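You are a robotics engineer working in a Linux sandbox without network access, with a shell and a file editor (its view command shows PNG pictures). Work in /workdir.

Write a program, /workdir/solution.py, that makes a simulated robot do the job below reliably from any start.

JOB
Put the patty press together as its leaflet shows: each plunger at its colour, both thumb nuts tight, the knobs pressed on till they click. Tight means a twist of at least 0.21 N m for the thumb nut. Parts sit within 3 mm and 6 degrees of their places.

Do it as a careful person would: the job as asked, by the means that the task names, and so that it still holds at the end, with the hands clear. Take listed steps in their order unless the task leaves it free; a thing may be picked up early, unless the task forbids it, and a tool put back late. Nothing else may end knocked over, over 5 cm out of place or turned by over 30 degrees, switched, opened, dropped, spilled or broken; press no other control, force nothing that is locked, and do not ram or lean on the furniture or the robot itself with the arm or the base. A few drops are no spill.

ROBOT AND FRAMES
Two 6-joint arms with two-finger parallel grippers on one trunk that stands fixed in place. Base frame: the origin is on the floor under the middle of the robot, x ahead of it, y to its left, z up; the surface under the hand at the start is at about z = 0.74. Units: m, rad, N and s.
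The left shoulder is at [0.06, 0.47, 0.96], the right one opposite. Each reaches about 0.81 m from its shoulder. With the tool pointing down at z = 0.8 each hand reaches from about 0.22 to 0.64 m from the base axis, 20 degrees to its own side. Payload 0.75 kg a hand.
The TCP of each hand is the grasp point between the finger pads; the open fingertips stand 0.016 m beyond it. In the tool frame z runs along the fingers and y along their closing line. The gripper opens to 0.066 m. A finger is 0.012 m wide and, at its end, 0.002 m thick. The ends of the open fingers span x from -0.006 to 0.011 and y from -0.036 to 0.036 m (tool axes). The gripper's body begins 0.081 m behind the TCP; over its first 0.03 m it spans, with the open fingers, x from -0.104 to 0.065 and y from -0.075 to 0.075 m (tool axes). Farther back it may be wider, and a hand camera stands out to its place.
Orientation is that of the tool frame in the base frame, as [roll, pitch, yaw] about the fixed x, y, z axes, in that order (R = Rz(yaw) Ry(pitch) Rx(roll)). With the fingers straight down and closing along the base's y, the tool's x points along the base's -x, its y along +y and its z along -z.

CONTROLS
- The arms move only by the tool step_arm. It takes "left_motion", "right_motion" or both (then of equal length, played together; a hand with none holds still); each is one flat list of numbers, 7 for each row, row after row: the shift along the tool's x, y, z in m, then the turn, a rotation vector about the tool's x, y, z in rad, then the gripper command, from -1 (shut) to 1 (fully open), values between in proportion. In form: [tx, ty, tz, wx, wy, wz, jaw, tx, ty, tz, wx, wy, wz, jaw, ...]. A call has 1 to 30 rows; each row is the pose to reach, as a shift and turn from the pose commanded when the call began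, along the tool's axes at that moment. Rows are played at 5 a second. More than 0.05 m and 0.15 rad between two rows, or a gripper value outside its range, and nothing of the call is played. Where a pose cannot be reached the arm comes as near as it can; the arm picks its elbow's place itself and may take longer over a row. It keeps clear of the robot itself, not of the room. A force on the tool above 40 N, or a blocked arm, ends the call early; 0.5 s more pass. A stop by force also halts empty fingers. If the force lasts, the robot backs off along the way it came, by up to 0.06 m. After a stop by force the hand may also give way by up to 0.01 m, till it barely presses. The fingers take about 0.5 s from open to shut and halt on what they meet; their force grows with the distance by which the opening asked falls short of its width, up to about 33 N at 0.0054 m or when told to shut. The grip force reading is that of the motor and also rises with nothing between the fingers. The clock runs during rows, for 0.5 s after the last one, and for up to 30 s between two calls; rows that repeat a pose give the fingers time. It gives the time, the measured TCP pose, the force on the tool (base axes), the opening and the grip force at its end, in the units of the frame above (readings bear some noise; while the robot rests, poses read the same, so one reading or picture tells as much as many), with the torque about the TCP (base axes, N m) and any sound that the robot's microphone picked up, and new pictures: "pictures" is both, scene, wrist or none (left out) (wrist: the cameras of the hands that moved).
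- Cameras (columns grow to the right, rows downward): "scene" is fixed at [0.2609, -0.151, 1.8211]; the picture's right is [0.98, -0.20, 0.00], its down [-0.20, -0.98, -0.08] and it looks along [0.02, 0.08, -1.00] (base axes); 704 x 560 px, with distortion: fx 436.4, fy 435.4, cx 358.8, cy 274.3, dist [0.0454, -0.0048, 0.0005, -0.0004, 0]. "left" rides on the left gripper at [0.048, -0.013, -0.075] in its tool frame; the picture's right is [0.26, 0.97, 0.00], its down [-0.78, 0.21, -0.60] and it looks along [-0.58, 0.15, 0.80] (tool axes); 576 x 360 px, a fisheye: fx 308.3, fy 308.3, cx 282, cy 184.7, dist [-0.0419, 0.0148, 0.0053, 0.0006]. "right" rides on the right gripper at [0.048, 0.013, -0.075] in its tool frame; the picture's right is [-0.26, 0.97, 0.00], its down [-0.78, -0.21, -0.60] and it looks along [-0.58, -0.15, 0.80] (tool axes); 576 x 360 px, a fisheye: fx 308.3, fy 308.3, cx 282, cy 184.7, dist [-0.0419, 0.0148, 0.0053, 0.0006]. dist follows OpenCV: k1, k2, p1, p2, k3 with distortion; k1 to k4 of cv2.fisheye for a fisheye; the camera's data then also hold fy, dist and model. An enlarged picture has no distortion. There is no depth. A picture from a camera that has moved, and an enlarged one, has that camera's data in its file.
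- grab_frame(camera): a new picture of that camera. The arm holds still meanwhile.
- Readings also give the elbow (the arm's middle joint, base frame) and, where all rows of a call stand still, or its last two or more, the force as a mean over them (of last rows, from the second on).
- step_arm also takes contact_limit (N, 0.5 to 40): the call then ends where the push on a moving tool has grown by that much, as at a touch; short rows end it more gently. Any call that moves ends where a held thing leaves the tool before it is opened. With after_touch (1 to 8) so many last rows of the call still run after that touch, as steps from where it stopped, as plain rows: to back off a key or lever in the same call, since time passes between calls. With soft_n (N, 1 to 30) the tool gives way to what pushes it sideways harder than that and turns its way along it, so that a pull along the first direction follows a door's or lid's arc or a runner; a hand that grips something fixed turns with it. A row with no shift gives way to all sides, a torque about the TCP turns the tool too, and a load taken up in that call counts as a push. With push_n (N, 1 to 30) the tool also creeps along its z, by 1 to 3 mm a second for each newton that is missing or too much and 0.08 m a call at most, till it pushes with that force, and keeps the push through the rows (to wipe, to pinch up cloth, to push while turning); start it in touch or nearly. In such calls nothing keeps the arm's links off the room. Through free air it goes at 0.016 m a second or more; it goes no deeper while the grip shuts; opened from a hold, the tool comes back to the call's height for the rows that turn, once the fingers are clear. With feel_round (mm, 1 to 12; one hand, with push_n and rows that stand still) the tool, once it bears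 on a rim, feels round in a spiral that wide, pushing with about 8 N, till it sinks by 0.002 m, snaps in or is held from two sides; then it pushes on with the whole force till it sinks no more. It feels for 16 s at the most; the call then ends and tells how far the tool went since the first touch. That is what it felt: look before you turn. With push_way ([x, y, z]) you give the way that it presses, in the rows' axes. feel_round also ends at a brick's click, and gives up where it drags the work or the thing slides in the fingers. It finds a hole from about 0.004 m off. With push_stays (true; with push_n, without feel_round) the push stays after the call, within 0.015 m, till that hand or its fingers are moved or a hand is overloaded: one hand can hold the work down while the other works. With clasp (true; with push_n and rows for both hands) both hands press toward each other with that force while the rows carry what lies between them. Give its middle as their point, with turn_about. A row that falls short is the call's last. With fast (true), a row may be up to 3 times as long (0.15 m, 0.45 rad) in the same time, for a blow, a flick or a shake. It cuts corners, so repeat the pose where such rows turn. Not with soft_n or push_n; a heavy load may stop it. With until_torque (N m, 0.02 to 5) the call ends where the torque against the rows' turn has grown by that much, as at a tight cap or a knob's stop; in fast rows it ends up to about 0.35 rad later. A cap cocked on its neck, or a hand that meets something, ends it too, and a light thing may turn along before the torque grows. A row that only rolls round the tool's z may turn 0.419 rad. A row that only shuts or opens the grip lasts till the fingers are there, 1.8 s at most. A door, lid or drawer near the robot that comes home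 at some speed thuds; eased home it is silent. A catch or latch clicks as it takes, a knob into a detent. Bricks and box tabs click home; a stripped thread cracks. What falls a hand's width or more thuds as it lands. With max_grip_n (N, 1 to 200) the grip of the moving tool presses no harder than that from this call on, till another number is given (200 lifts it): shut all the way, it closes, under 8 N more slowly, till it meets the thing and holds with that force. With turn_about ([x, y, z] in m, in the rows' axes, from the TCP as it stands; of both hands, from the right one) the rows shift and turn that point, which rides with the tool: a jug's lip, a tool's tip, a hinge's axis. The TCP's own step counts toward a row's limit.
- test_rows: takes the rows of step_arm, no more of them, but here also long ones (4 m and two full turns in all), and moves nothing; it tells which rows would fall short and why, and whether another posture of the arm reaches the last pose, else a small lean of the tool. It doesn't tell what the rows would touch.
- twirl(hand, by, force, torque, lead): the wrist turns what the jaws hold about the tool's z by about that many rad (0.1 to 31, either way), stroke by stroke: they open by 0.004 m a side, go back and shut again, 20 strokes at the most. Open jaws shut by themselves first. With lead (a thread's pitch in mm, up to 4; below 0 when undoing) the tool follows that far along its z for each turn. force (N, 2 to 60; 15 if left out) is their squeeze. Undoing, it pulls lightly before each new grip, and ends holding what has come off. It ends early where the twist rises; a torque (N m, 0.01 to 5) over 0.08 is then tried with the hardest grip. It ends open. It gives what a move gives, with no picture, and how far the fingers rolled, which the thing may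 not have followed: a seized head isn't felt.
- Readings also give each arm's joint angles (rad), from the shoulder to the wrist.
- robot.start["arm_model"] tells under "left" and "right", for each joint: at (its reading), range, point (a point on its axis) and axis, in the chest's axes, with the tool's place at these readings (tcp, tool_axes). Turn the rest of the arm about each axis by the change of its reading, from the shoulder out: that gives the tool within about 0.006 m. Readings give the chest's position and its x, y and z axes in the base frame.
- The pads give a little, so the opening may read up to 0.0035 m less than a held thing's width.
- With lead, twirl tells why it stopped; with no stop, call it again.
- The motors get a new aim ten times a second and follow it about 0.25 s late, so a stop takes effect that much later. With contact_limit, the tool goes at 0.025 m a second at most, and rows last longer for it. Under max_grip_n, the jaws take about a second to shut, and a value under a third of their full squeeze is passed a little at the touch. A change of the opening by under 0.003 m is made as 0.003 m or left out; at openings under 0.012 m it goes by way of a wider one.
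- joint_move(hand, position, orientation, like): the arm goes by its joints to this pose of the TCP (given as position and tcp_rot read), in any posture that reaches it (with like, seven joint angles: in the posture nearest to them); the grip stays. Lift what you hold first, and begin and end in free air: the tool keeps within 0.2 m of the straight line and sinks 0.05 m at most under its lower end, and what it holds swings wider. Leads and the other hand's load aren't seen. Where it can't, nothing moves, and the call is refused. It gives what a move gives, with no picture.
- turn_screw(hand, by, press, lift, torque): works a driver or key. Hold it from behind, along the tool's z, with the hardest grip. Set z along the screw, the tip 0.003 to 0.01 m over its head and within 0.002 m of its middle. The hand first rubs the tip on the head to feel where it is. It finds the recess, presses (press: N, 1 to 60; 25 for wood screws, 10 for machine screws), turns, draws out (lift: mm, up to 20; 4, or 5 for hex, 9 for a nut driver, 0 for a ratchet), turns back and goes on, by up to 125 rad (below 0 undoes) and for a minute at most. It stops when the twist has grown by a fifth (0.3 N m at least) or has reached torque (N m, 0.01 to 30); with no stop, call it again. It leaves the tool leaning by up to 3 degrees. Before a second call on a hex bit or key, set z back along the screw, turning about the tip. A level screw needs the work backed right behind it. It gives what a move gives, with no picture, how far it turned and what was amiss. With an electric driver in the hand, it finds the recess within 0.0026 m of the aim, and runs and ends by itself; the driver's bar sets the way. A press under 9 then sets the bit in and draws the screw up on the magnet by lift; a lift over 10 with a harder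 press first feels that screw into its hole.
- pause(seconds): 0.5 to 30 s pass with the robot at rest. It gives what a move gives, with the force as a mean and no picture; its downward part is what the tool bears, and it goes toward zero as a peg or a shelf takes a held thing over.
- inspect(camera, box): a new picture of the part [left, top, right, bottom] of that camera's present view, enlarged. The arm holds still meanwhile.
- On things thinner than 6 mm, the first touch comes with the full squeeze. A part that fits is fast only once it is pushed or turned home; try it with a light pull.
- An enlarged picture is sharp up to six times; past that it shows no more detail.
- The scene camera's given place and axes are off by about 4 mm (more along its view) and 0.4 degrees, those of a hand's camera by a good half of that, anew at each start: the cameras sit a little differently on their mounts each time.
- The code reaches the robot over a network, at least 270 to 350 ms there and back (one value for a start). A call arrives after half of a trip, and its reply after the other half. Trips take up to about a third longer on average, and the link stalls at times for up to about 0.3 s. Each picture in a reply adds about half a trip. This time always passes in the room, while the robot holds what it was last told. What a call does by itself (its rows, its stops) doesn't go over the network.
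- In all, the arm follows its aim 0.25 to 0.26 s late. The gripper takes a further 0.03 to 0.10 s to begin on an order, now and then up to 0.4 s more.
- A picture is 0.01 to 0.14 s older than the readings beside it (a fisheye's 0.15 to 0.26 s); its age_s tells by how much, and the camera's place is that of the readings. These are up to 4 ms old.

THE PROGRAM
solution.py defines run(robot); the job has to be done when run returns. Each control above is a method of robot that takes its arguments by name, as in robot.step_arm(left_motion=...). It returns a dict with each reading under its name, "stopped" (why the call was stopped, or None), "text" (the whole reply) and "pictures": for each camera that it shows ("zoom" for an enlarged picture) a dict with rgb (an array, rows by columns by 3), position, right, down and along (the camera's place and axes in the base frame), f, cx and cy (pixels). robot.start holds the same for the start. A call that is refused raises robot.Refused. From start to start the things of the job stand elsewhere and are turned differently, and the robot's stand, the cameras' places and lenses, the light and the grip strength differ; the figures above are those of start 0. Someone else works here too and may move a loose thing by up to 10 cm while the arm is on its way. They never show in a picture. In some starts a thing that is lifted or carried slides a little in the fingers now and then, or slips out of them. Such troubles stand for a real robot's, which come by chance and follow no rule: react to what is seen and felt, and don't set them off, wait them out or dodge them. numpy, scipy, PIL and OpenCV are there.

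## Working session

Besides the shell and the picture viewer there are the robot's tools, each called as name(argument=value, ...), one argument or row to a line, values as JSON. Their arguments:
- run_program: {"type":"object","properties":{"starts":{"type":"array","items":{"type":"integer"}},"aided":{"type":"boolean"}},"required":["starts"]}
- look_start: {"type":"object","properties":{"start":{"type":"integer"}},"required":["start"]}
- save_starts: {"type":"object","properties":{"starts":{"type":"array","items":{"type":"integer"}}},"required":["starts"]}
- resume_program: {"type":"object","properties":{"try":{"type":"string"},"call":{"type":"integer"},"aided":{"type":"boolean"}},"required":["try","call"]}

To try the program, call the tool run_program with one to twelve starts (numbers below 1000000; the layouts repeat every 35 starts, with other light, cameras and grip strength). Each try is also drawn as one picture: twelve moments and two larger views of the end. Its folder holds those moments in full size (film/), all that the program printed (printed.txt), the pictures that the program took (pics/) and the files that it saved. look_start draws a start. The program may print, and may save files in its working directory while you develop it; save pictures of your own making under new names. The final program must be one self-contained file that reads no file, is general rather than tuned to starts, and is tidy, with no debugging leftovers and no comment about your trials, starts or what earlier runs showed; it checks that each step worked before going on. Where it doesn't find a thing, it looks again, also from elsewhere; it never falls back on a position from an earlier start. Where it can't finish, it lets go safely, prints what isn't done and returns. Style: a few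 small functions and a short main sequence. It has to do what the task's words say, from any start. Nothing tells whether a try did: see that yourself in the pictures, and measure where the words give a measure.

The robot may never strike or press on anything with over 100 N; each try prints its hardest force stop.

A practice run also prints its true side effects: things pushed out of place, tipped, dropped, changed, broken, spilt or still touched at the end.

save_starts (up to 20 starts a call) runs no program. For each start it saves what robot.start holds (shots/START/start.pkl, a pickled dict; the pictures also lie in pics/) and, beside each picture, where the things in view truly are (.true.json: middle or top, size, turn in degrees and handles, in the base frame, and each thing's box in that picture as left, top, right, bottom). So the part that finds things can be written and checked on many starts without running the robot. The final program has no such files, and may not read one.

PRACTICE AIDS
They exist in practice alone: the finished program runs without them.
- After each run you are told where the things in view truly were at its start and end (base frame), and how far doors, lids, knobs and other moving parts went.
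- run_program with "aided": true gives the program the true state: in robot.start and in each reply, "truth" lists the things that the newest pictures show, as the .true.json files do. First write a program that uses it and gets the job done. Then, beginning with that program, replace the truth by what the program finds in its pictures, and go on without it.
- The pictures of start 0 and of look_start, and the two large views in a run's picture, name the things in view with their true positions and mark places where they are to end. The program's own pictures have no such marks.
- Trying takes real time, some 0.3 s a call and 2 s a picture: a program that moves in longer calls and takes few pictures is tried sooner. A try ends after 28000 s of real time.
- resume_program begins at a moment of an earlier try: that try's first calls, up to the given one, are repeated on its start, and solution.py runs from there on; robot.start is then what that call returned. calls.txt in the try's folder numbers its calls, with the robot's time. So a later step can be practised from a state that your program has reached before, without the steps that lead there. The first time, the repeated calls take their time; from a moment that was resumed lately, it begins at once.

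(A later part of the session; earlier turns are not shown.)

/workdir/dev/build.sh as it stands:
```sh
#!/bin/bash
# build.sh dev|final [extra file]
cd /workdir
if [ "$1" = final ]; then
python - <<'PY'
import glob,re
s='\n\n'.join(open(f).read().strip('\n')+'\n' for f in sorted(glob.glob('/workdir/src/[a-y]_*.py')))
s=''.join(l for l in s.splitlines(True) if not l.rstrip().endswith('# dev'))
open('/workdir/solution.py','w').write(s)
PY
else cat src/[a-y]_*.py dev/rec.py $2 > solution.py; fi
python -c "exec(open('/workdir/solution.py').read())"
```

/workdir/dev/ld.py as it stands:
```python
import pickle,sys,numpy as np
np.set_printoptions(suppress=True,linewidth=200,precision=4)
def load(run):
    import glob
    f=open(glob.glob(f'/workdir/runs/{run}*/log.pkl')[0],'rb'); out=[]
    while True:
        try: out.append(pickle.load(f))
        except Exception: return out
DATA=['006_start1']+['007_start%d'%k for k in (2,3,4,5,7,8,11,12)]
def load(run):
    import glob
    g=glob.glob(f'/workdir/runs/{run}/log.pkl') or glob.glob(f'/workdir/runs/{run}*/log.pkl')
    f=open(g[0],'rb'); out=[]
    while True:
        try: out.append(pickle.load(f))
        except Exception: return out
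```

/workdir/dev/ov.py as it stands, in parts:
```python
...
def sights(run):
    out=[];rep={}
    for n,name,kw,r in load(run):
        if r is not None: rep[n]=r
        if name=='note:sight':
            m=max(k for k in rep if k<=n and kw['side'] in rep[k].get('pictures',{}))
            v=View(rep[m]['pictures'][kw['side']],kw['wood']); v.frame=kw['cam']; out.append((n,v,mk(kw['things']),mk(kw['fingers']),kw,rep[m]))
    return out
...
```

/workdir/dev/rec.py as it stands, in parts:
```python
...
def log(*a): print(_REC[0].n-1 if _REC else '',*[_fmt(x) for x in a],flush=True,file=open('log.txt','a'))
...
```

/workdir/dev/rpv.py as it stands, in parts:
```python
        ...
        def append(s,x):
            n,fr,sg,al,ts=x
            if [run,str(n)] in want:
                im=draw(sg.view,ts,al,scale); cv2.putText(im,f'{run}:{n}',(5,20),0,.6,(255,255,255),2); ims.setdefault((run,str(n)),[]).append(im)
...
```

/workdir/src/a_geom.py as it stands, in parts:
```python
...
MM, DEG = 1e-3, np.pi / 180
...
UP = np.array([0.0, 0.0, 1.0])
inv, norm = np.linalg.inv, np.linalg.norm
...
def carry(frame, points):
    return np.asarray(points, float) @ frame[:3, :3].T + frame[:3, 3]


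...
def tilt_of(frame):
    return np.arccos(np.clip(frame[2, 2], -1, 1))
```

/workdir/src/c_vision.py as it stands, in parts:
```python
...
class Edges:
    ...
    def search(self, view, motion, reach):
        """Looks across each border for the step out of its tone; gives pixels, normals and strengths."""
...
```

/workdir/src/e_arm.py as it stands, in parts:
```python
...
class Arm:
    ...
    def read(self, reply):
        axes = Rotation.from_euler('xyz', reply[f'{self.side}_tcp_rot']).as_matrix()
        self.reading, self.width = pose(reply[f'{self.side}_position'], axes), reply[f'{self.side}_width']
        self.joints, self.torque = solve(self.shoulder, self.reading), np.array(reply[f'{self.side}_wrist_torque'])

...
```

run_program(
  starts=[1,3,4,8,9,11],
  aided=true,
)

```text
start 1: the program ran to its end; ended at 2161 s after 798 calls; force stops 0; side effects: none; picture: runs/022_start1/film.png
truly, at the start (base frame, m): ejector disc middle [0.51, 0.19, 0.747], turned 45.0 degrees; mould ring middle [0.293, -0.1, 0.761], turned -3.0 degrees; red plunger middle [0.471, -0.226, 0.792], turned 58.0 degrees; ejector disc middle [0.698, 0.318, 0.747], turned -28.0 degrees; mould ring middle [0.406, 0.196, 0.761], turned -97.0 degrees; yellow plunger middle [0.38, -0.197, 0.792], turned -93.0 degrees; ejector disc middle [0.51, 0.311, 0.747], turned 173.0 degrees; mould ring middle [0.605, 0.171, 0.761], turned 163.0 degrees; green plunger middle [0.609, -0.202, 0.792], turned 98.0 degrees; bridge bar middle [0.378, 0.006, 0.746], turned -92.0 degrees; spacer tube middle [0.574, -0.086, 0.767], turned 65.0 degrees; spacer tube middle [0.623, 0.036, 0.767], turned -101.0 degrees; red plunger knob middle [0.375, -0.301, 0.753], turned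 5.0 degrees; yellow plunger knob middle [0.486, -0.32, 0.753], turned -101.0 degrees; green plunger knob middle [0.663, -0.338, 0.753], turned 175.0 degrees; thumb nut middle [0.308, 0.122, 0.747], turned -72.0 degrees
truly, at the end (base frame, m): mould ring middle [0.47, -0.091, 0.775], turned -17.0 degrees; red plunger middle [0.47, 0.041, 0.821], turned 79.0 degrees; mould ring middle [0.47, 0.041, 0.775], turned -115.0 degrees; yellow plunger middle [0.47, -0.024, 0.821], turned -87.0 degrees; mould ring middle [0.47, -0.024, 0.775], turned 151.0 degrees; green plunger middle [0.469, -0.09, 0.821], turned 113.0 degrees; bridge bar middle [0.469, -0.025, 0.815], turned -90.0 degrees; spacer tube middle [0.469, -0.143, 0.781], turned 79.0 degrees; spacer tube middle [0.469, 0.093, 0.781], turned -116.0 degrees; red plunger knob middle [0.47, 0.041, 0.876], turned -2.0 degrees; yellow plunger knob middle [0.47, -0.024, 0.876], turned -64.0 degrees; green plunger knob middle [0.469, -0.09, 0.876], turned -151.0 degrees; thumb nut middle [0.47, 0.093, 0.828], turned -94.0 degrees; thumb nut middle [0.469, -0.143, 0.828], turned -6.0 degrees; ketchup sample middle [0.355, 0.485, 0.76], turned -90.0 degrees; white plug middle [0.451, -0.594, 0.747], turned -90.0 degrees
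Looking again: the ring is not where it was.
The patty press is put together.

start 3: the program ran to its end; ended at 2378 s after 915 calls; force stops 0; side effects: none; picture: runs/022_start3/film.png
truly, at the start (base frame, m): ejector disc middle [0.301, 0.147, 0.747], turned -124.0 degrees; mould ring middle [0.614, 0.144, 0.761], turned 99.0 degrees; red plunger middle [0.451, -0.081, 0.792], turned -132.0 degrees; ejector disc middle [0.359, 0.458, 0.747], turned 124.0 degrees; mould ring middle [0.373, 0.366, 0.761], turned -56.0 degrees; yellow plunger middle [0.364, -0.166, 0.792], turned 99.0 degrees; ejector disc middle [0.675, 0.318, 0.747], turned -165.0 degrees; mould ring middle [0.581, 0.237, 0.761], turned -63.0 degrees; green plunger middle [0.529, -0.075, 0.792], turned 164.0 degrees; bridge bar middle [0.371, 0.065, 0.746], turned -90.0 degrees; spacer tube middle [0.665, -0.105, 0.767], turned -166.0 degrees; spacer tube middle [0.58, 0.31, 0.767], turned -89.0 degrees; red plunger knob middle [0.291, -0.208, 0.753], turned -43.0 degrees; yellow plunger knob middle [0.43, -0.16, 0.753], turned -115.0 degrees; green plunger knob middle [0.619, -0.173, 0.753], turned 42.0 degrees; thumb nut middle [0.303, 0.239, 0.747], turned -1.0 degrees
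truly, at the end (base frame, m): mould ring middle [0.47, 0.059, 0.775], turned 84.0 degrees; red plunger middle [0.471, 0.19, 0.821], turned -110.0 degrees; mould ring middle [0.471, 0.19, 0.775], turned -72.0 degrees; yellow plunger middle [0.471, 0.126, 0.821], turned 141.0 degrees; mould ring middle [0.471, 0.126, 0.775], turned -82.0 degrees; green plunger middle [0.47, 0.059, 0.821], turned 175.0 degrees; bridge bar middle [0.47, 0.125, 0.815], turned -90.0 degrees; red plunger knob middle [0.471, 0.19, 0.876], turned 2.0 degrees; yellow plunger knob middle [0.471, 0.126, 0.876], turned -74.0 degrees; green plunger knob middle [0.47, 0.059, 0.876], turned 66.0 degrees; thumb nut middle [0.47, 0.243, 0.828], turned 1.0 degrees; thumb nut middle [0.47, 0.007, 0.828], turned -147.0 degrees; ketchup sample middle [0.355, 0.635, 0.76], turned -90.0 degrees; burger sauce sample middle [0.355, 0.553, 0.76], turned -90.0 degrees; barbecue sauce sample middle [0.443, 0.635, 0.76], turned -90.0 degrees; relish sample middle [0.443, 0.553, 0.76], turned -90.0 degrees
The patty press is put together.

start 4: the program ran to its end; ended at 3298 s after 1287 calls; force stops 0; side effects: none; picture: runs/022_start4/film.png
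truly, at the start (base frame, m): ejector disc middle [0.378, 0.149, 0.747], turned 172.0 degrees; mould ring middle [0.493, 0.218, 0.761], turned 88.0 degrees; red plunger middle [0.444, -0.238, 0.792], turned 104.0 degrees; ejector disc middle [0.445, 0.319, 0.747], turned 30.0 degrees; mould ring middle [0.621, 0.228, 0.761], turned 74.0 degrees; yellow plunger middle [0.371, -0.182, 0.792], turned 82.0 degrees; ejector disc middle [0.634, 0.323, 0.747], turned 125.0 degrees; mould ring middle [0.702, 0.117, 0.761], turned 19.0 degrees; green plunger middle [0.643, -0.217, 0.792], turned -7.0 degrees; bridge bar middle [0.474, -0.006, 0.746], turned -85.0 degrees; spacer tube middle [0.396, -0.059, 0.767], turned -155.0 degrees; spacer tube middle [0.605, 0.155, 0.767], turned 49.0 degrees; red plunger knob middle [0.533, -0.364, 0.753], turned -171.0 degrees; yellow plunger knob middle [0.569, -0.263, 0.753], turned 12.0 degrees; green plunger knob middle [0.671, -0.364, 0.753], turned 74.0 degrees; thumb nut middle [0.397, 0.018, 0.747], turned -101.0 degrees
truly, at the end (base frame, m): mould ring middle [0.57, -0.091, 0.775], turned 51.0 degrees; red plunger middle [0.571, 0.04, 0.821], turned 145.0 degrees; mould ring middle [0.571, 0.04, 0.775], turned 48.0 degrees; yellow plunger middle [0.571, -0.025, 0.821], turned 49.0 degrees; mould ring middle [0.57, -0.025, 0.775], turned -48.0 degrees; green plunger middle [0.57, -0.091, 0.821], turned 7.0 degrees; bridge bar middle [0.57, -0.026, 0.815], turned -90.0 degrees; spacer tube middle [0.568, -0.144, 0.781], turned -174.0 degrees; spacer tube middle [0.569, 0.092, 0.781], turned 52.0 degrees; red plunger knob middle [0.571, 0.04, 0.876], turned -115.0 degrees; yellow plunger knob middle [0.571, -0.025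, 0.876], turned 10.0 degrees; green plunger knob middle [0.57, -0.091, 0.876], turned 100.0 degrees; thumb nut middle [0.57, 0.092, 0.828], turned -99.0 degrees; thumb nut middle [0.568, -0.144, 0.828], turned 112.0 degrees; ketchup sample middle [0.455, 0.485, 0.76], turned -90.0 degrees; burger sauce sample middle [0.455, 0.403, 0.76], turned -90.0 degrees
Looking again: the ring is not where it was.
Looking again: the bar does not go on.
The patty press is put together.

start 8: the program ran to its end; ended at 2220 s after 822 calls; force stops 0; side effects: none; picture: runs/022_start8/film.png
truly, at the start (base frame, m): ejector disc middle [0.609, 0.268, 0.747], turned -137.0 degrees; mould ring middle [0.31, 0.111, 0.761], turned 145.0 degrees; red plunger middle [0.5, -0.255, 0.792], turned -74.0 degrees; ejector disc middle [0.61, 0.167, 0.747], turned -47.0 degrees; mould ring middle [0.637, 0.039, 0.761], turned 65.0 degrees; yellow plunger middle [0.367, -0.249, 0.792], turned 107.0 degrees; ejector disc middle [0.632, -0.065, 0.747], turned -149.0 degrees; mould ring middle [0.375, 0.2, 0.761], turned -2.0 degrees; green plunger middle [0.536, -0.339, 0.792], turned 93.0 degrees; bridge bar middle [0.414, 0.012, 0.746], turned -87.0 degrees; spacer tube middle [0.604, -0.194, 0.767], turned 61.0 degrees; spacer tube middle [0.431, -0.238, 0.767], turned -26.0 degrees; red plunger knob middle [0.347, -0.357, 0.753], turned 107.0 degrees; yellow plunger knob middle [0.416, -0.345, 0.753], turned -61.0 degrees; green plunger knob middle [0.546, -0.409, 0.753], turned -86.0 degrees; thumb nut middle [0.355, -0.042, 0.747], turned 165.0 degrees
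truly, at the end (base frame, m): mould ring middle [0.52, -0.14, 0.775], turned 134.0 degrees; red plunger middle [0.522, -0.009, 0.821], turned -56.0 degrees; mould ring middle [0.52, -0.075, 0.775], turned 62.0 degrees; yellow plunger middle [0.52, -0.075, 0.821], turned 112.0 degrees; mould ring middle [0.521, -0.009, 0.775], turned -8.0 degrees; green plunger middle [0.52, -0.141, 0.821], turned 114.0 degrees; bridge bar middle [0.52, -0.076, 0.815], turned -90.0 degrees; spacer tube middle [0.52, 0.043, 0.781], turned 112.0 degrees; spacer tube middle [0.519, -0.194, 0.781], turned -27.0 degrees; red plunger knob middle [0.522, -0.009, 0.876], turned -170.0 degrees; yellow plunger knob middle [0.52, -0.075, 0.876], turned -39.0 degrees; green plunger knob middle [0.52, -0.141, 0.876], turned -58.0 degrees; thumb nut middle [0.52, 0.043, 0.828], turned -178.0 degrees; thumb nut middle [0.519, -0.193, 0.828], turned -48.0 degrees; ketchup sample middle [0.405, 0.435, 0.76], turned -90.0 degrees; tasting board middle [0.497, 0.655, 0.753], turned -90.0 degrees
The patty press is put together.

start 9: the program ran to its end; ended at 2279 s after 847 calls; force stops 0; side effects: none; picture: runs/022_start9/film.png
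truly, at the start (base frame, m): ejector disc middle [0.449, 0.307, 0.747], turned 50.0 degrees; mould ring middle [0.305, 0.179, 0.761], turned -45.0 degrees; red plunger middle [0.406, -0.218, 0.792], turned 39.0 degrees; ejector disc middle [0.396, 0.189, 0.747], turned -75.0 degrees; mould ring middle [0.709, 0.224, 0.761], turned -20.0 degrees; yellow plunger middle [0.305, -0.183, 0.792], turned 123.0 degrees; ejector disc middle [0.617, 0.204, 0.747], turned -49.0 degrees; mould ring middle [0.585, -0.08, 0.761], turned 93.0 degrees; green plunger middle [0.52, -0.227, 0.792], turned -139.0 degrees; bridge bar middle [0.378, -0.021, 0.746], turned -87.0 degrees; spacer tube middle [0.565, 0.074, 0.767], turned -154.0 degrees; spacer tube middle [0.527, -0.301, 0.767], turned -136.0 degrees; red plunger knob middle [0.343, -0.295, 0.753], turned 100.0 degrees; yellow plunger knob middle [0.47, -0.334, 0.753], turned 70.0 degrees; green plunger knob middle [0.594, -0.311, 0.753], turned -28.0 degrees; thumb nut middle [0.305, 0.036, 0.747], turned -81.0 degrees
truly, at the end (base frame, m): mould ring middle [0.47, 0.039, 0.775], turned -38.0 degrees; red plunger middle [0.471, 0.038, 0.821], turned 54.0 degrees; mould ring middle [0.469, -0.027, 0.775], turned -52.0 degrees; yellow plunger middle [0.469, -0.027, 0.821], turned 120.0 degrees; mould ring middle [0.468, -0.093, 0.775], turned 126.0 degrees; green plunger middle [0.467, -0.093, 0.821], turned -125.0 degrees; bridge bar middle [0.469, -0.027, 0.815], turned -91.0 degrees; spacer tube middle [0.471, 0.091, 0.781], turned -162.0 degrees; spacer tube middle [0.467, -0.145, 0.781], turned -118.0 degrees; red plunger knob middle [0.471, 0.038, 0.876], turned 79.0 degrees; yellow plunger knob middle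 [0.469, -0.027, 0.876], turned 108.0 degrees; green plunger knob middle [0.467, -0.093, 0.876], turned -2.0 degrees; thumb nut middle [0.47, 0.091, 0.828], turned -76.0 degrees; thumb nut middle [0.467, -0.144, 0.828], turned -33.0 degrees; ketchup sample middle [0.355, 0.485, 0.76], turned -90.0 degrees; tasting board middle [0.447, 0.705, 0.753], turned -90.0 degrees
Looking again: the ring is not where it was.
The patty press is put together.

start 11: the program ran to its end; ended at 2717 s after 1113 calls; force stops 0; side effects: none; picture: runs/022_start11/film.png
truly, at the start (base frame, m): ejector disc middle [0.485, 0.364, 0.747], turned -139.0 degrees; mould ring middle [0.357, 0.025, 0.761], turned 170.0 degrees; red plunger middle [0.462, -0.201, 0.792], turned -93.0 degrees; ejector disc middle [0.656, 0.23, 0.747], turned -165.0 degrees; mould ring middle [0.542, 0.235, 0.761], turned -126.0 degrees; yellow plunger middle [0.383, -0.176, 0.792], turned 118.0 degrees; ejector disc middle [0.704, 0.368, 0.747], turned 149.0 degrees; mould ring middle [0.648, 0.037, 0.761], turned -176.0 degrees; green plunger middle [0.561, -0.216, 0.792], turned -88.0 degrees; bridge bar middle [0.433, 0.031, 0.746], turned -90.0 degrees; spacer tube middle [0.39, 0.278, 0.767], turned -109.0 degrees; spacer tube middle [0.638, -0.067, 0.767], turned -166.0 degrees; red plunger knob middle [0.415, -0.276, 0.753], turned -39.0 degrees; yellow plunger knob middle [0.548, -0.28, 0.753], turned -48.0 degrees; green plunger knob middle [0.638, -0.258, 0.753], turned -175.0 degrees; thumb nut middle [0.405, 0.213, 0.747], turned 104.0 degrees
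truly, at the end (base frame, m): mould ring middle [0.52, -0.04, 0.775], turned 152.0 degrees; red plunger middle [0.52, 0.089, 0.821], turned -49.0 degrees; mould ring middle [0.521, 0.09, 0.775], turned -162.0 degrees; yellow plunger middle [0.521, 0.023, 0.821], turned 144.0 degrees; mould ring middle [0.52, 0.024, 0.775], turned -159.0 degrees; green plunger middle [0.52, -0.041, 0.821], turned -73.0 degrees; bridge bar middle [0.52, 0.024, 0.815], turned -90.0 degrees; spacer tube middle [0.519, 0.142, 0.781], turned -122.0 degrees; spacer tube middle [0.519, -0.094, 0.781], turned -155.0 degrees; red plunger knob middle [0.52, 0.089, 0.876], turned 15.0 degrees; yellow plunger knob middle [0.521, 0.023, 0.876], turned -2.0 degrees; green plunger knob middle [0.52, -0.041, 0.876], turned -151.0 degrees; thumb nut middle [0.52, 0.143, 0.828], turned 91.0 degrees; thumb nut middle [0.519, -0.093, 0.828], turned -106.0 degrees; ketchup sample middle [0.405, 0.535, 0.76], turned -90.0 degrees; burger sauce sample middle [0.405, 0.453, 0.76], turned -90.0 degrees
Looking again: the ring is not where it was.
Looking again: the green plunger does not go on.
Looking again: the nut is not where it was.
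The patty press is put together.
```

```bash
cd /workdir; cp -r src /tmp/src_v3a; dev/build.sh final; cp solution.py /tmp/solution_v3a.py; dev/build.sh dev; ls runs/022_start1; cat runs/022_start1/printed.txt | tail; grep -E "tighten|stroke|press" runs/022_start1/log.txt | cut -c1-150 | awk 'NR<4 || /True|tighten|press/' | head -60
```

```text
calls.txt
film
film.png
log.pkl
log.txt
pics
printed.txt
solution.py
Looking again: the ring is not where it was.
The patty press is put together.
378 tighten left 11.96 100.00 6.52
385 stroke 100.00 False [-0.01 0.10 0.07] 29.00 [0.91 0.92 -0.61] true [0.47, 0.093, 0.836] tilt 0 yaw -160.0
390 stroke 100.00 False [-0.13 0.07 -0.02] 28.70 [0.09 -0.29 -0.16] true [0.47, 0.093, 0.835] tilt 0 yaw 100.0
500 stroke 14.52 True [0.04 0.12 -0.41] 28.40 [0.60 -0.08 0.96] true [0.47, 0.093, 0.828] tilt 0 yaw -92.0
506 tighten left 11.90 100.00 6.56
514 stroke 16.33 True [-0.02 0.20 -0.47] 28.40 [0.04 0.11 1.12] true [0.47, 0.093, 0.828] tilt 0 yaw -94.0
540 tighten right 16.02 120.00 5.76
642 stroke 49.58 True [0.00 -0.11 -0.38] 28.40 [-0.87 -1.00 -1.63] true [0.469, -0.143, 0.828] tilt 0 yaw -5.0
648 tighten right 16.01 120.00 5.74
656 stroke 19.58 True [0.02 -0.06 -0.47] 28.40 [-0.45 0.14 -0.63] true [0.469, -0.143, 0.828] tilt 0 yaw -6.0
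707 press 4 [0.11 0.60 -0.20] 34.50 true [0.469, 0.041, 0.877] tilt 0 yaw -2.0
708 press 8 [-0.08 0.80 -0.21] 34.50 true [0.469, 0.042, 0.877] tilt 0 yaw -2.0
709 press 12 [-0.29 0.99 -0.49] 34.50 true [0.469, 0.042, 0.877] tilt 0 yaw -2.0
710 press 16 [0.21 0.89 -1.39] 34.50 true [0.469, 0.041, 0.876] tilt 0 yaw -2.0
745 press 4 [-0.47 -0.62 -0.04] 34.50 true [0.47, -0.09, 0.878] tilt 1 yaw -152.0
746 press 8 [-0.48 -0.72 -0.75] 34.50 true [0.47, -0.09, 0.877] tilt 0 yaw -152.0
747 press 12 [-0.86 -0.83 -1.01] 34.50 true [0.47, -0.091, 0.877] tilt 1 yaw -151.0
748 press 16 [-0.17 -0.50 -1.21] 34.50 true [0.471, -0.09, 0.877] tilt 0 yaw -151.0
749 press 20 [-0.66 -0.72 -2.46] 34.50 true [0.47, -0.091, 0.876] tilt 0 yaw -151.0
789 press 4 [-0.92 -1.38 0.07] 34.50 true [0.469, -0.026, 0.878] tilt 1 yaw -64.0
790 press 8 [-0.71 -1.19 -0.42] 34.50 true [0.469, -0.026, 0.877] tilt 1 yaw -64.0
791 press 12 [-0.89 -0.99 -0.78] 34.50 true [0.469, -0.026, 0.877] tilt 1 yaw -64.0
792 press 16 [-1.01 -1.27 -1.09] 34.50 true [0.469, -0.026, 0.877] tilt 0 yaw -64.0
793 press 20 [-1.39 -1.39 -2.45] 34.50 true [0.468, -0.026, 0.876] tilt 0 yaw -64.0
```

View /workdir/runs/022_start11/film.png

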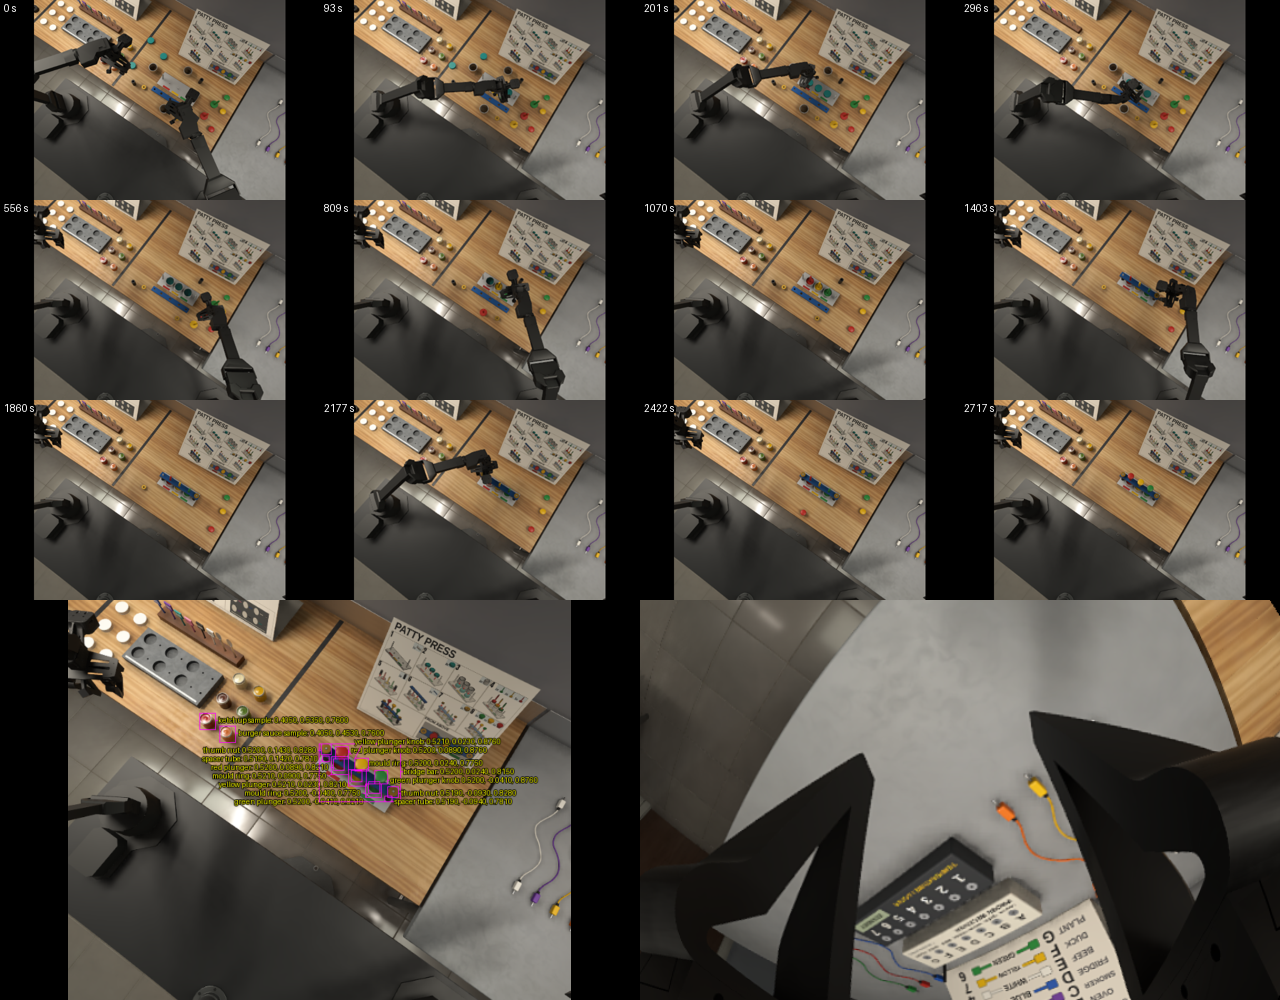

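```bash
cd /workdir/dev; cat > sm.py <<'E'
import sys,re,glob,os
for pat in sys.argv[1:]:
  for d in sorted(glob.glob(f'/workdir/runs/{pat}')):
    out=[];pecks=0;q=1;strokes=[];heard=set()
    for l in open(d+'/log.txt'):
        w=l.split(); n,k=w[0],w[1] if len(w)>1 else ''
        if k=='plan': cur=re.match(r'\d+ plan ([a-z ]+) [\d.]+',l).group(1).split()[-1][:2]+'*'*('relay' in l); pecks=0; q=1; n0=n; last=1e9
        elif k=='lower':
            a=float(w[2]); pecks+=a>=last or last==1e9; last=a
        elif k=='refit': q=min(q,float(re.search(r' ([\d.]+) \[',l).group(1)))
        elif k=='placed': out.append(cur+(f'({pecks}@{n0})' if pecks>1 else '')+(f'[q{q}@{n0}]' if q<.5 else ''))
        elif k=='MISSED': out.append(f'\n   !{n} '+' '.join(w[2:])+'\n   ')
        elif k=='stroke':
            strokes.append(float(w[2]))
            if w[3]=='True': out.append(f'T{sum(strokes):.0f}:{w[6][:-1]}'); strokes=[]
        elif k=='press': pf=w[2]; out=out[:-1] if out[-1].startswith('P') else out; out.append('P'+pf)
        elif k=='TEXT' and 'heard' in l: heard|=set(re.findall(r'heard: (\w+)',l))
        elif k=='search': out.append('S'+w[2])
    print(os.path.basename(d),' '.join(out),heard,re.findall(r'stops so far.{0,34}',open(d+'/log.txt').read())[-1:])
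E
python sm.py '022_*'
```

```text
022_start1 di di di 
   !86 the ring is not where it was
    ri ri ri(2@136)[q0.0@136] pl pl pl sp(2@244) sp ba nu T2215:-0.41 T16:-0.47 nu T2210:-0.38 T20:-0.47 kn(2@671) P16 kn P20 kn(2@752) P20 {'snap'} []
022_start11 di di di ri(6@85)[q0.0@85] ri[q0.0@137] 
   !163 the ring is not where it was
    ri(3@175) pl* pl 
   !387 the green plunger does not go on
    pl(2@403)[q0.48@403] pl sp(2@464) sp ba nu T2241:-0.36 
   !767 the nut is not where it was
    T10:-0.37 nu T2209:-0.35 T10:-0.27 kn* kn P24 kn P28 kn P20 {'snap'} []
022_start3 di(4@19) di di ri ri[q0.0@121] ri[q0.0@140] pl* pl pl pl sp sp ba nu T2212:-0.29 T2:-0.21 nu T2175:-0.35 T20:-0.05 kn* kn* kn P24 kn(3@833)[q0.0@833] P24 kn[q0.0@881] P24 {'snap'} []
022_start4 di(4@19) di di* di 
   !152 the ring is not where it was
    ri* ri[q0.0@194] ri* ri(3@245)[q0.0@245] ri(3@273)[q0.0@273] pl* pl[q0.0@346] pl(3@370) pl sp(3@441) sp 
   !633 the bar does not go on
    ba(2@658) nu T2169:-0.11 T79:-0.32 T10:-0.28 nu T2168:-0.38 T8:-0.43 kn* kn P20 kn(2@1206) P20 kn P24 {'snap'} []
022_start8 di* di di di ri ri[q0.0@139] ri pl(2@192) pl pl sp* sp(2@292) sp ba nu T2170:-0.32 T10:-0.27 nu T2224:-0.45 T2:-0.24 kn(2@717) P24 kn P20 kn[q0.0@789] P20 {'snap'} []
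022_start9 di* di di di ri 
   !140 the ring is not where it was
    ri[q0.0@153] ri pl pl pl sp sp ba nu T2174:-0.41 T5:-0.24 nu T2177:-0.52 T3:-0.50 kn P28 kn P20 kn[q0.0@814] P24 {'snap'} []
```

```bash
cd /workdir; for s in 1:86 11:163 4:152 9:140 11:767; do r=${s%:*}; c=${s#*:}; echo "== $s"; awk -v c=$c '$1>=c-3 && $1<=c' runs/022_start$r/log.txt | grep -v -E "route|align" | cut -c1-170 | tail -5; done; cat dev/ov.py; cd dev; python - <<'E'
from ld import load
for run,c in (('022_start1',86),('022_start11',163),('022_start4',152),('022_start9',140)):
    L=load(run); T0=[t['centre'] for t in L[0][3]['truth'] if 'ring' in t['name']]
    r=[r for n,name,kw,r in L if r and n==c][0]
    print(run,T0,[t['centre'] for t in r['truth'] if 'ring' in t['name']])
E
```

```text
== 1:86
86 mount [0.67 0.60] [0.81 0.15 0.47]
86 locate left 0.15 298 [-0.07 6.93 6.08 0.84 -0.60 -0.93] [0.62 0.87 0.71 0.16 0.26 0.17]
86 locate left 0.10 307 [-0.84 -3.35 -3.95 -0.07 1.19 0.22] [0.68 0.83 0.84 0.18 0.36 0.22]
86 refit ring 0.08 [-4.49 -2.69 0.00 0.00 0.00 0.00]
86 MISSED the ring is not where it was
== 11:163
163 mount [0.62 0.63] [0.37 3.21 -1.73]
163 locate left 0.23 432 [-2.73 1.71 -2.35 0.28 0.03 -0.11] [0.63 0.59 0.74 0.19 0.25 0.13]
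163 locate left 0.24 416 [-2.42 2.85 1.74 1.08 -0.56 -0.38] [0.70 0.51 0.76 0.21 0.27 0.13]
163 refit ring 0.02 [1.98 1.12 0.00 0.00 0.00 0.00]
163 MISSED the ring is not where it was
== 4:152
150 plan ring 3.66 [[left 0.00 0.00 [1.39 1.19] [1.42 1.19]]] relay
152 mount [0.63 0.62] [0.01 0.62 -0.44]
152 locate left 0.52 824 [0.73 0.85 0.91 0.27 -0.15 0.18] [0.27 0.25 0.42 0.12 0.14 0.07]
152 refit ring 0.05 [1.32 1.48 0.00 0.00 0.00 0.00]
152 MISSED the ring is not where it was
== 9:140
140 mount [0.64 0.66] [-1.84 3.10 1.75]
140 locate right 0.34 474 [0.74 -4.53 -2.86 0.44 1.30 -1.10] [0.43 0.53 0.36 0.16 0.19 0.21]
140 locate right 0.36 473 [0.93 -4.64 -2.89 0.46 1.43 -1.04] [0.52 0.53 0.38 0.19 0.22 0.25]
140 refit ring 0.12 [1.25 0.71 0.00 0.00 0.00 0.00]
140 MISSED the ring is not where it was
== 11:767
765 tighten right 28.01 90.00 8.91
767 mount [0.55 0.66] [-2.19 1.21 1.52]
767 locate right 0.70 571 [0.70 0.56 0.14 0.04 0.05 0.10] [0.18 0.31 0.40 0.10 0.10 0.07]
767 refit nut 0.38 [-0.05 -0.04 -0.00 0.01 -0.00 -0.00]
767 MISSED the nut is not where it was
# ov.py run cols scale n1 n2 ... : overlays of the sights at these calls
import sys,os; os.chdir('/workdir/dev')
exec(open('lib.py').read())
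def mk(ts):
    out=[]
    for k,t,f,l,fit in ts: p=Part(k,t,f,l); p.fitted=fit; out.append(p)
    return out
def sights(run):
    out=[];rep={}
    for n,name,kw,r in load(run):
        if r is not None: rep[n]=r
        if name=='note:sight':
            m=max(k for k in rep if k<=n and kw['side'] in rep[k].get('pictures',{}))
            v=View(rep[m]['pictures'][kw['side']],kw['wood']); v.frame=kw['cam']; out.append((n,v,mk(kw['things']),mk(kw['fingers']),kw,rep[m]))
    return out
if __name__=='__main__':
    run,cols,scale=sys.argv[1],int(sys.argv[2]),float(sys.argv[3]); want=[int(x) for x in sys.argv[4:]]
    ims=[]
    for n,v,ts,fs,kw,r in sights(run):
        if n in want:
            im=draw(v,ts,ts+fs,scale); cv2.putText(im,str(n),(5,20),0,.7,(255,255,255),2); ims.append(im)
    mont(ims,cols)
022_start1 [[0.293, -0.1, 0.761], [0.406, 0.196, 0.761], [0.605, 0.171, 0.761]] [[0.293, -0.1, 0.761], [0.406, 0.196, 0.761], [0.611, 0.085, 0.761]]
022_start11 [[0.357, 0.025, 0.761], [0.542, 0.235, 0.761], [0.648, 0.037, 0.761]] [[0.519, -0.04, 0.775], [0.626, 0.232, 0.761], [0.52, 0.025, 0.775]]
022_start4 [[0.493, 0.218, 0.761], [0.621, 0.228, 0.761], [0.702, 0.117, 0.761]] [[0.543, 0.245, 0.761], [0.621, 0.228, 0.761], [0.702, 0.117, 0.761]]
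022_start9 [[0.305, 0.179, 0.761], [0.709, 0.224, 0.761], [0.585, -0.08, 0.761]] [[0.305, 0.179, 0.761], [0.47, -0.026, 0.775], [0.63, -0.044, 0.761]]
```

```bash
cd /workdir; echo "== ring 6 pecks"; awk '$1>=85 && $1<=136' runs/022_start11/log.txt | grep -v -E "route|mount" | cut -c1-150 | head -48; cd dev; python ov.py 022_start11 2 1.3 767 766 95 97
```

```text
== ring 6 pecks
85 survey kept 17
85 survey 17 [0.52 0.02 0.74] []
85 plan ring 6.12 [[left 44.00 44.00 [0.72 -0.40] [1.31 -1.41]]] 
87 locate left 0.79 298 [-2.88 1.86 -1.01 -0.29 -0.14 0.28] [0.52 0.26 0.35 0.11 0.20 0.17]
87 refit ring 0.74 [-0.04 0.07 0.00 0.00 0.00 0.00]
88 locate left 0.75 318 [-0.10 0.30 -0.82 0.14 -0.43 -0.11] [0.38 0.20 0.22 0.11 0.19 0.15]
88 refit ring 0.71 [-0.05 0.03 0.00 0.00 0.00 0.00]
89 align 0 [[0.15 0.82 -0.56 -1.95 -3.05 -3.51]] [-0.47]
91 align 0 [[0.56 0.97 -1.60 0.01 -3.58 -2.44]] [-0.85]
92 closed [54.20]
94 grip ring 0.41 [320] [-2.88 0.10 -1.80 1.18 5.95 0.02]
94 locate left 0.96 232 [0.58 0.31 1.10 -0.20 0.41 0.03] [0.39 0.26 0.22 0.09 0.20 0.10]
94 refit disc 0.00 [0.01 -0.14 -0.00 0.01 0.00 -0.00]
95 grip ring 0.40 [316] [-0.82 0.15 -0.39 0.56 1.57 -0.01]
95 locate left 0.95 256 [0.31 0.68 -0.70 0.18 0.38 0.09] [0.25 0.20 0.16 0.07 0.18 0.09]
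100 align 4 [[-0.32 1.36 -1.79 8.16 -4.09 -3.50]] [-2.73]
101 lower 12.00 [[2.34 -1.73 18.16]]
102 grip ring 0.59 [316] [-3.66 1.21 0.66 1.35 4.85 -0.09]
102 locate left 0.95 252 [1.33 -0.43 1.50 -0.01 -0.28 -0.02] [0.24 0.19 0.16 0.07 0.16 0.08]
102 refit disc 0.00 [0.01 -0.08 -0.00 -0.01 -0.00 0.00]
103 grip ring 0.63 [316] [-0.26 -0.70 0.50 -0.77 0.12 0.01]
103 locate left 0.96 244 [-0.47 -0.15 -1.01 -0.13 0.05 0.07] [0.25 0.19 0.16 0.07 0.16 0.08]
105 align 1 [[0.14 -0.45 0.45 6.64 -4.71 -6.20]] [0.27]
106 lower 15.16 [[0.99 -1.83 20.93]]
107 grip ring 0.61 [317] [-0.72 0.47 -0.19 0.90 -0.06 -0.00]
107 locate left 0.94 214 [-0.06 0.39 -0.12 0.03 0.03 0.01] [0.26 0.22 0.16 0.06 0.15 0.08]
107 refit disc 0.00 [-0.14 -0.77 -0.07 0.01 0.00 -0.00]
108 grip ring 0.64 [318] [-0.13 0.30 -0.04 -0.03 0.06 -0.02]
108 locate left 0.92 212 [0.07 -0.36 0.52 -0.07 -0.03 -0.02] [0.25 0.22 0.17 0.06 0.14 0.07]
109 align 0 [[-0.31 -0.16 -0.63 2.64 -3.38 0.16]] [0.03]
110 lower 17.93 [[0.57 -0.08 21.24]]
111 lower 13.93 [[2.38 -1.49 20.31]]
112 grip ring 0.62 [314] [-0.88 0.09 0.51 -0.11 -0.27 -0.01]
112 locate left 0.92 199 [0.37 -0.07 0.38 0.05 -0.09 -0.09] [0.26 0.21 0.15 0.06 0.13 0.07]
112 refit disc 0.00 [-0.05 -0.70 -0.04 0.01 0.00 -0.00]
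113 grip ring 0.65 [308] [0.94 -0.12 -0.90 0.69 0.43 0.00]
113 locate left 0.92 223 [-0.35 0.71 -1.16 -0.02 0.10 0.15] [0.23 0.19 0.14 0.06 0.12 0.07]
118 align 4 [[-0.46 0.38 0.38 2.49 -5.51 -3.73]] [1.33]
119 lower 17.31 [[0.26 -0.41 17.17]]
120 lower 13.31 [[1.03 -1.46 17.79]]
121 grip ring 0.65 [308] [-0.50 0.42 -0.04 0.95 -0.03 0.02]
121 locate left 0.95 218 [-0.24 -0.33 0.27 -0.00 -0.00 -0.03] [0.24 0.21 0.16 0.06 0.13 0.07]
121 refit disc 0.00 [0.03 -0.42 -0.01 0.01 0.00 0.00]
122 grip ring 0.70 [304] [-0.44 0.45 0.02 1.14 -0.22 0.01]
122 locate left 0.95 220 [0.16 -0.07 0.14 0.03 -0.05 -0.05] [0.23 0.19 0.16 0.06 0.12 0.07]
125 align 2 [[-0.12 -0.03 0.56 1.59 -5.42 -3.66]] [-0.06]
126 lower 14.79 [[0.47 -1.76 19.94]]
127 grip ring 0.64 [305] [0.21 -0.28 -0.43 -0.94 0.33 -0.02]
```

View /workdir/pics/a.png

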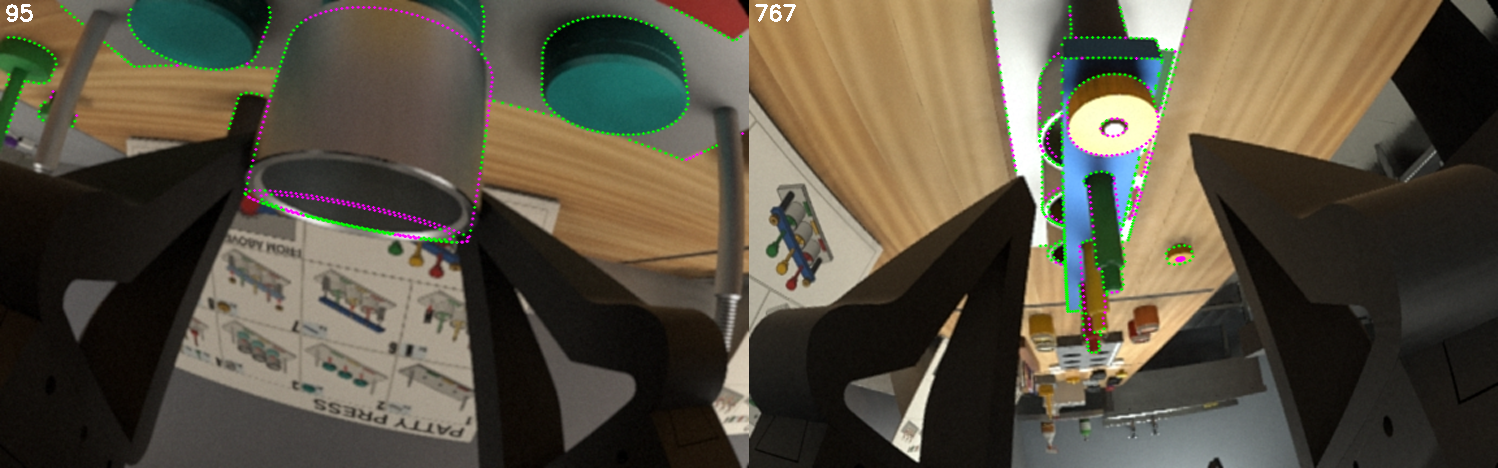

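```bash
cd /workdir/dev; cat > held.py <<'E'
# held.py RUN lo hi : believed vs true pose of the held part at each sight
import sys; exec(open('ov.py').read().split("if __name__")[0])
def true_of(part,r):
    T=[t for t in r.get('truth',[]) if part.kind in t['name'] and ('knob' in t['name'])==(part.kind=='knob')]
    c=carry(part.frame,part.height/2*UP)
    return min(T,key=lambda t:norm(np.array(t['centre'])-c),default=None),c
if __name__=='__main__':
    run,lo,hi=sys.argv[1],int(sys.argv[2]),int(sys.argv[3])
    for n,v,ts,fs,kw,r in sights(run):
        if lo<=n<=hi and kw['held'] is not None:
            p=ts[kw['held']]; t,c=true_of(p,r)
            print(n,kw['side'][0],p.kind,'tilt',round(tilt_of(p.frame)/DEG,1),'true',t and t['tilt'],'true-believed',t and ((np.array(t['centre'])-c)*1e3).round(1),'w',round(r[kw['side']+'_width']*1e3,1))
E
python held.py 022_start11 85 130 | head -8; echo; python held.py 022_start11 300 410 | awk 'NR%2'; echo; python held.py 022_start4 15 45; grep -n "plan" ../runs/022_start11/log.txt | sed -n 7,11p | cut -c1-120;  grep -n "plan disc" ../runs/022_start4/log.txt ../runs/022_start3/log.txt| cut -c1-140 | head -1
```

```text
94 l ring tilt 6.7 true 2 true-believed [-2.2  7.1 -2.5] w 54.0
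95 l ring tilt 2.0 true 9 true-believed [-2.4  6.8 -1.2] w 54.0
102 l ring tilt 5.2 true 5 true-believed [-2.9  6.7 -2.7] w 54.0
103 l ring tilt 1.3 true 10 true-believed [-1.1  7.  -1.9] w 54.0
107 l ring tilt 0.2 true 9 true-believed [-0.5  6.9 -1.5] w 54.0
108 l ring tilt 0.7 true 9 true-believed [-0.4  6.7 -2.6] w 54.0
112 l ring tilt 0.7 true 7 true-believed [-0.8  6.6 -2.7] w 54.0
113 l ring tilt 0.4 true 7 true-believed [-1.2  6.6 -0.7] w 54.0

303 r plunger tilt 0.7 true 2 true-believed [ -2.    9.8 -35.2] w 10.7
312 r plunger tilt 1.3 true 1 true-believed [ -1.4   8.9 -34.1] w 10.7
322 r plunger tilt 1.2 true 1 true-believed [ -3.1  10.2 -33. ] w 10.7
333 r plunger tilt 1.3 true 3 true-believed [ -2.8   8.8 -33. ] w 10.7
342 r plunger tilt 0.5 true 4 true-believed [ -3.2   8.4 -32.5] w 10.7
351 r plunger tilt 1.0 true 2 true-believed [ -1.    8.9 -32.2] w 10.7
360 r plunger tilt 0.6 true 4 true-believed [ -2.8   8.  -32.6] w 10.7
369 r plunger tilt 1.7 true 2 true-believed [ -1.7   8.9 -31.2] w 10.7
378 r plunger tilt 0.2 true 4 true-believed [ -2.4   8.9 -32.5] w 10.7

32 l disc tilt 1.7 true 1 true-believed [ 2.5 -3.6 -0. ] w 46.1
33 l disc tilt 0.9 true 1 true-believed [ 2.  -4.5  0.3] w 46.1
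40 l disc tilt 3.3 true 4 true-believed [ 2.4 -4.5 -1.1] w 46.1
41 l disc tilt 0.5 true 0 true-believed [ 1.8 -5.2  0.2] w 46.1
194:175 plan ring 0.40 [[left 12.00 12.00 [0.87 0.24] [1.00 0.65]]] 
237:222 plan red plunger 2.27 [[right 4.00 4.00 [1.51 -0.35] [1.02 -0.35]]] relay
262:250 plan yellow plunger 3.37 [[right 32.00 32.00 [2.09 1.70] [0.82 0.35]]] 
288:271 plan green plunger 0.95 [[right 20.00 20.00 [1.39 -0.20] [0.88 -0.17]]] 
402:403 plan green plunger 1.03 [[right 24.00 24.00 [1.37 0.65] [0.96 0.55]]] 
../runs/022_start4/log.txt:22:19 plan disc 4.62 [[left 40.00 40.00 [2.11 -2.44] [0.79 -0.43]]] 
```

```bash
cd /workdir/dev; python held.py 022_start11 271 305; awk '$1>=271 && $1<=303' ../runs/022_start11/log.txt | grep -v -E "route|mount|locate" | cut -c1-150; python ov.py 022_start11 3 0.9 274 280 281 282 303
```

```text
280 r plunger tilt 1.9 true 1 true-believed [ -2.4   8.4 -44. ] w 10.7
281 r plunger tilt 3.5 true 1 true-believed [ -2.7   8.4 -43.3] w 10.7
288 r plunger tilt 3.0 true 2 true-believed [ -2.5   9.7 -36.9] w 10.7
289 r plunger tilt 0.5 true 5 true-believed [ -4.    8.  -36.5] w 10.7
296 r plunger tilt 0.2 true 4 true-believed [ -2.3   8.8 -36.5] w 10.7
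297 r plunger tilt 0.9 true 4 true-believed [ -5.2   6.9 -36.8] w 10.7
303 r plunger tilt 0.7 true 2 true-believed [ -2.    9.8 -35.2] w 10.7
304 r plunger tilt 1.6 true 2 true-believed [ -1.5  10.1 -34.3] w 10.7
271 refit yellow plunger 0.85 [0.29 0.70 0.35 0.12 0.35 -0.00]
271 placed yellow plunger [0.42 0.63 1.78] 0.85 true [0.52, 0.027, 0.821] tilt 0 yaw 142.0
271 plan green plunger 0.95 [[right 20.00 20.00 [1.39 -0.20] [0.88 -0.17]]] 
272 refit green plunger 1.00 [0.02 -0.03 0.00 0.00 0.00 0.00]
273 refit green plunger 0.98 [-0.04 -0.02 0.00 0.00 0.00 0.00]
275 align 1 [[0.37 0.87 0.07 2.68 -5.56 1.94]] [-1.24]
277 align 0 [[0.96 -0.09 0.83 2.31 -5.67 -0.83]] [-0.89]
278 closed [10.70]
280 grip green plunger 0.02 [132] [-1.28 -1.50 -0.41 -0.80 0.69 -0.02]
280 refit ring 0.54 [0.23 -0.06 0.02 0.01 0.03 -0.00]
281 grip green plunger 0.05 [132] [-0.70 -0.02 -0.37 -0.34 0.47 -0.01]
286 align 4 [[-10.49 -2.95 -34.46 -44.90 53.78 6.00]] [-3.00]
287 lower 24.00 [[15.42 8.74 65.12]]
288 grip green plunger 0.07 [136] [-1.20 -1.29 -0.37 -0.61 0.57 -0.01]
288 refit ring 0.29 [0.05 -0.13 -0.01 0.02 0.01 -0.00]
289 grip green plunger 0.11 [129] [-0.65 -0.26 -0.17 -0.12 0.29 -0.01]
294 align 4 [[0.05 0.14 1.15 3.39 -6.01 -3.09]] [0.78]
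295 lower 62.12 [[2.00 0.49 66.16]]
296 grip green plunger 0.13 [130] [-0.24 -1.03 -0.24 -0.47 0.26 0.00]
296 refit ring 0.40 [0.20 -0.18 0.00 0.03 0.03 -0.00]
297 grip green plunger 0.13 [124] [-0.45 -0.09 -0.34 -0.62 0.56 -0.02]
301 align 3 [[-0.13 0.28 0.95 7.83 -6.28 -2.23]] [0.82]
302 lower 63.16 [[2.14 1.96 67.75]]
303 grip green plunger 0.15 [131] [-0.59 -1.50 -0.81 -0.85 0.62 -0.01]
303 refit ring 0.00 [0.19 -0.12 0.01 0.02 0.03 0.00]
```

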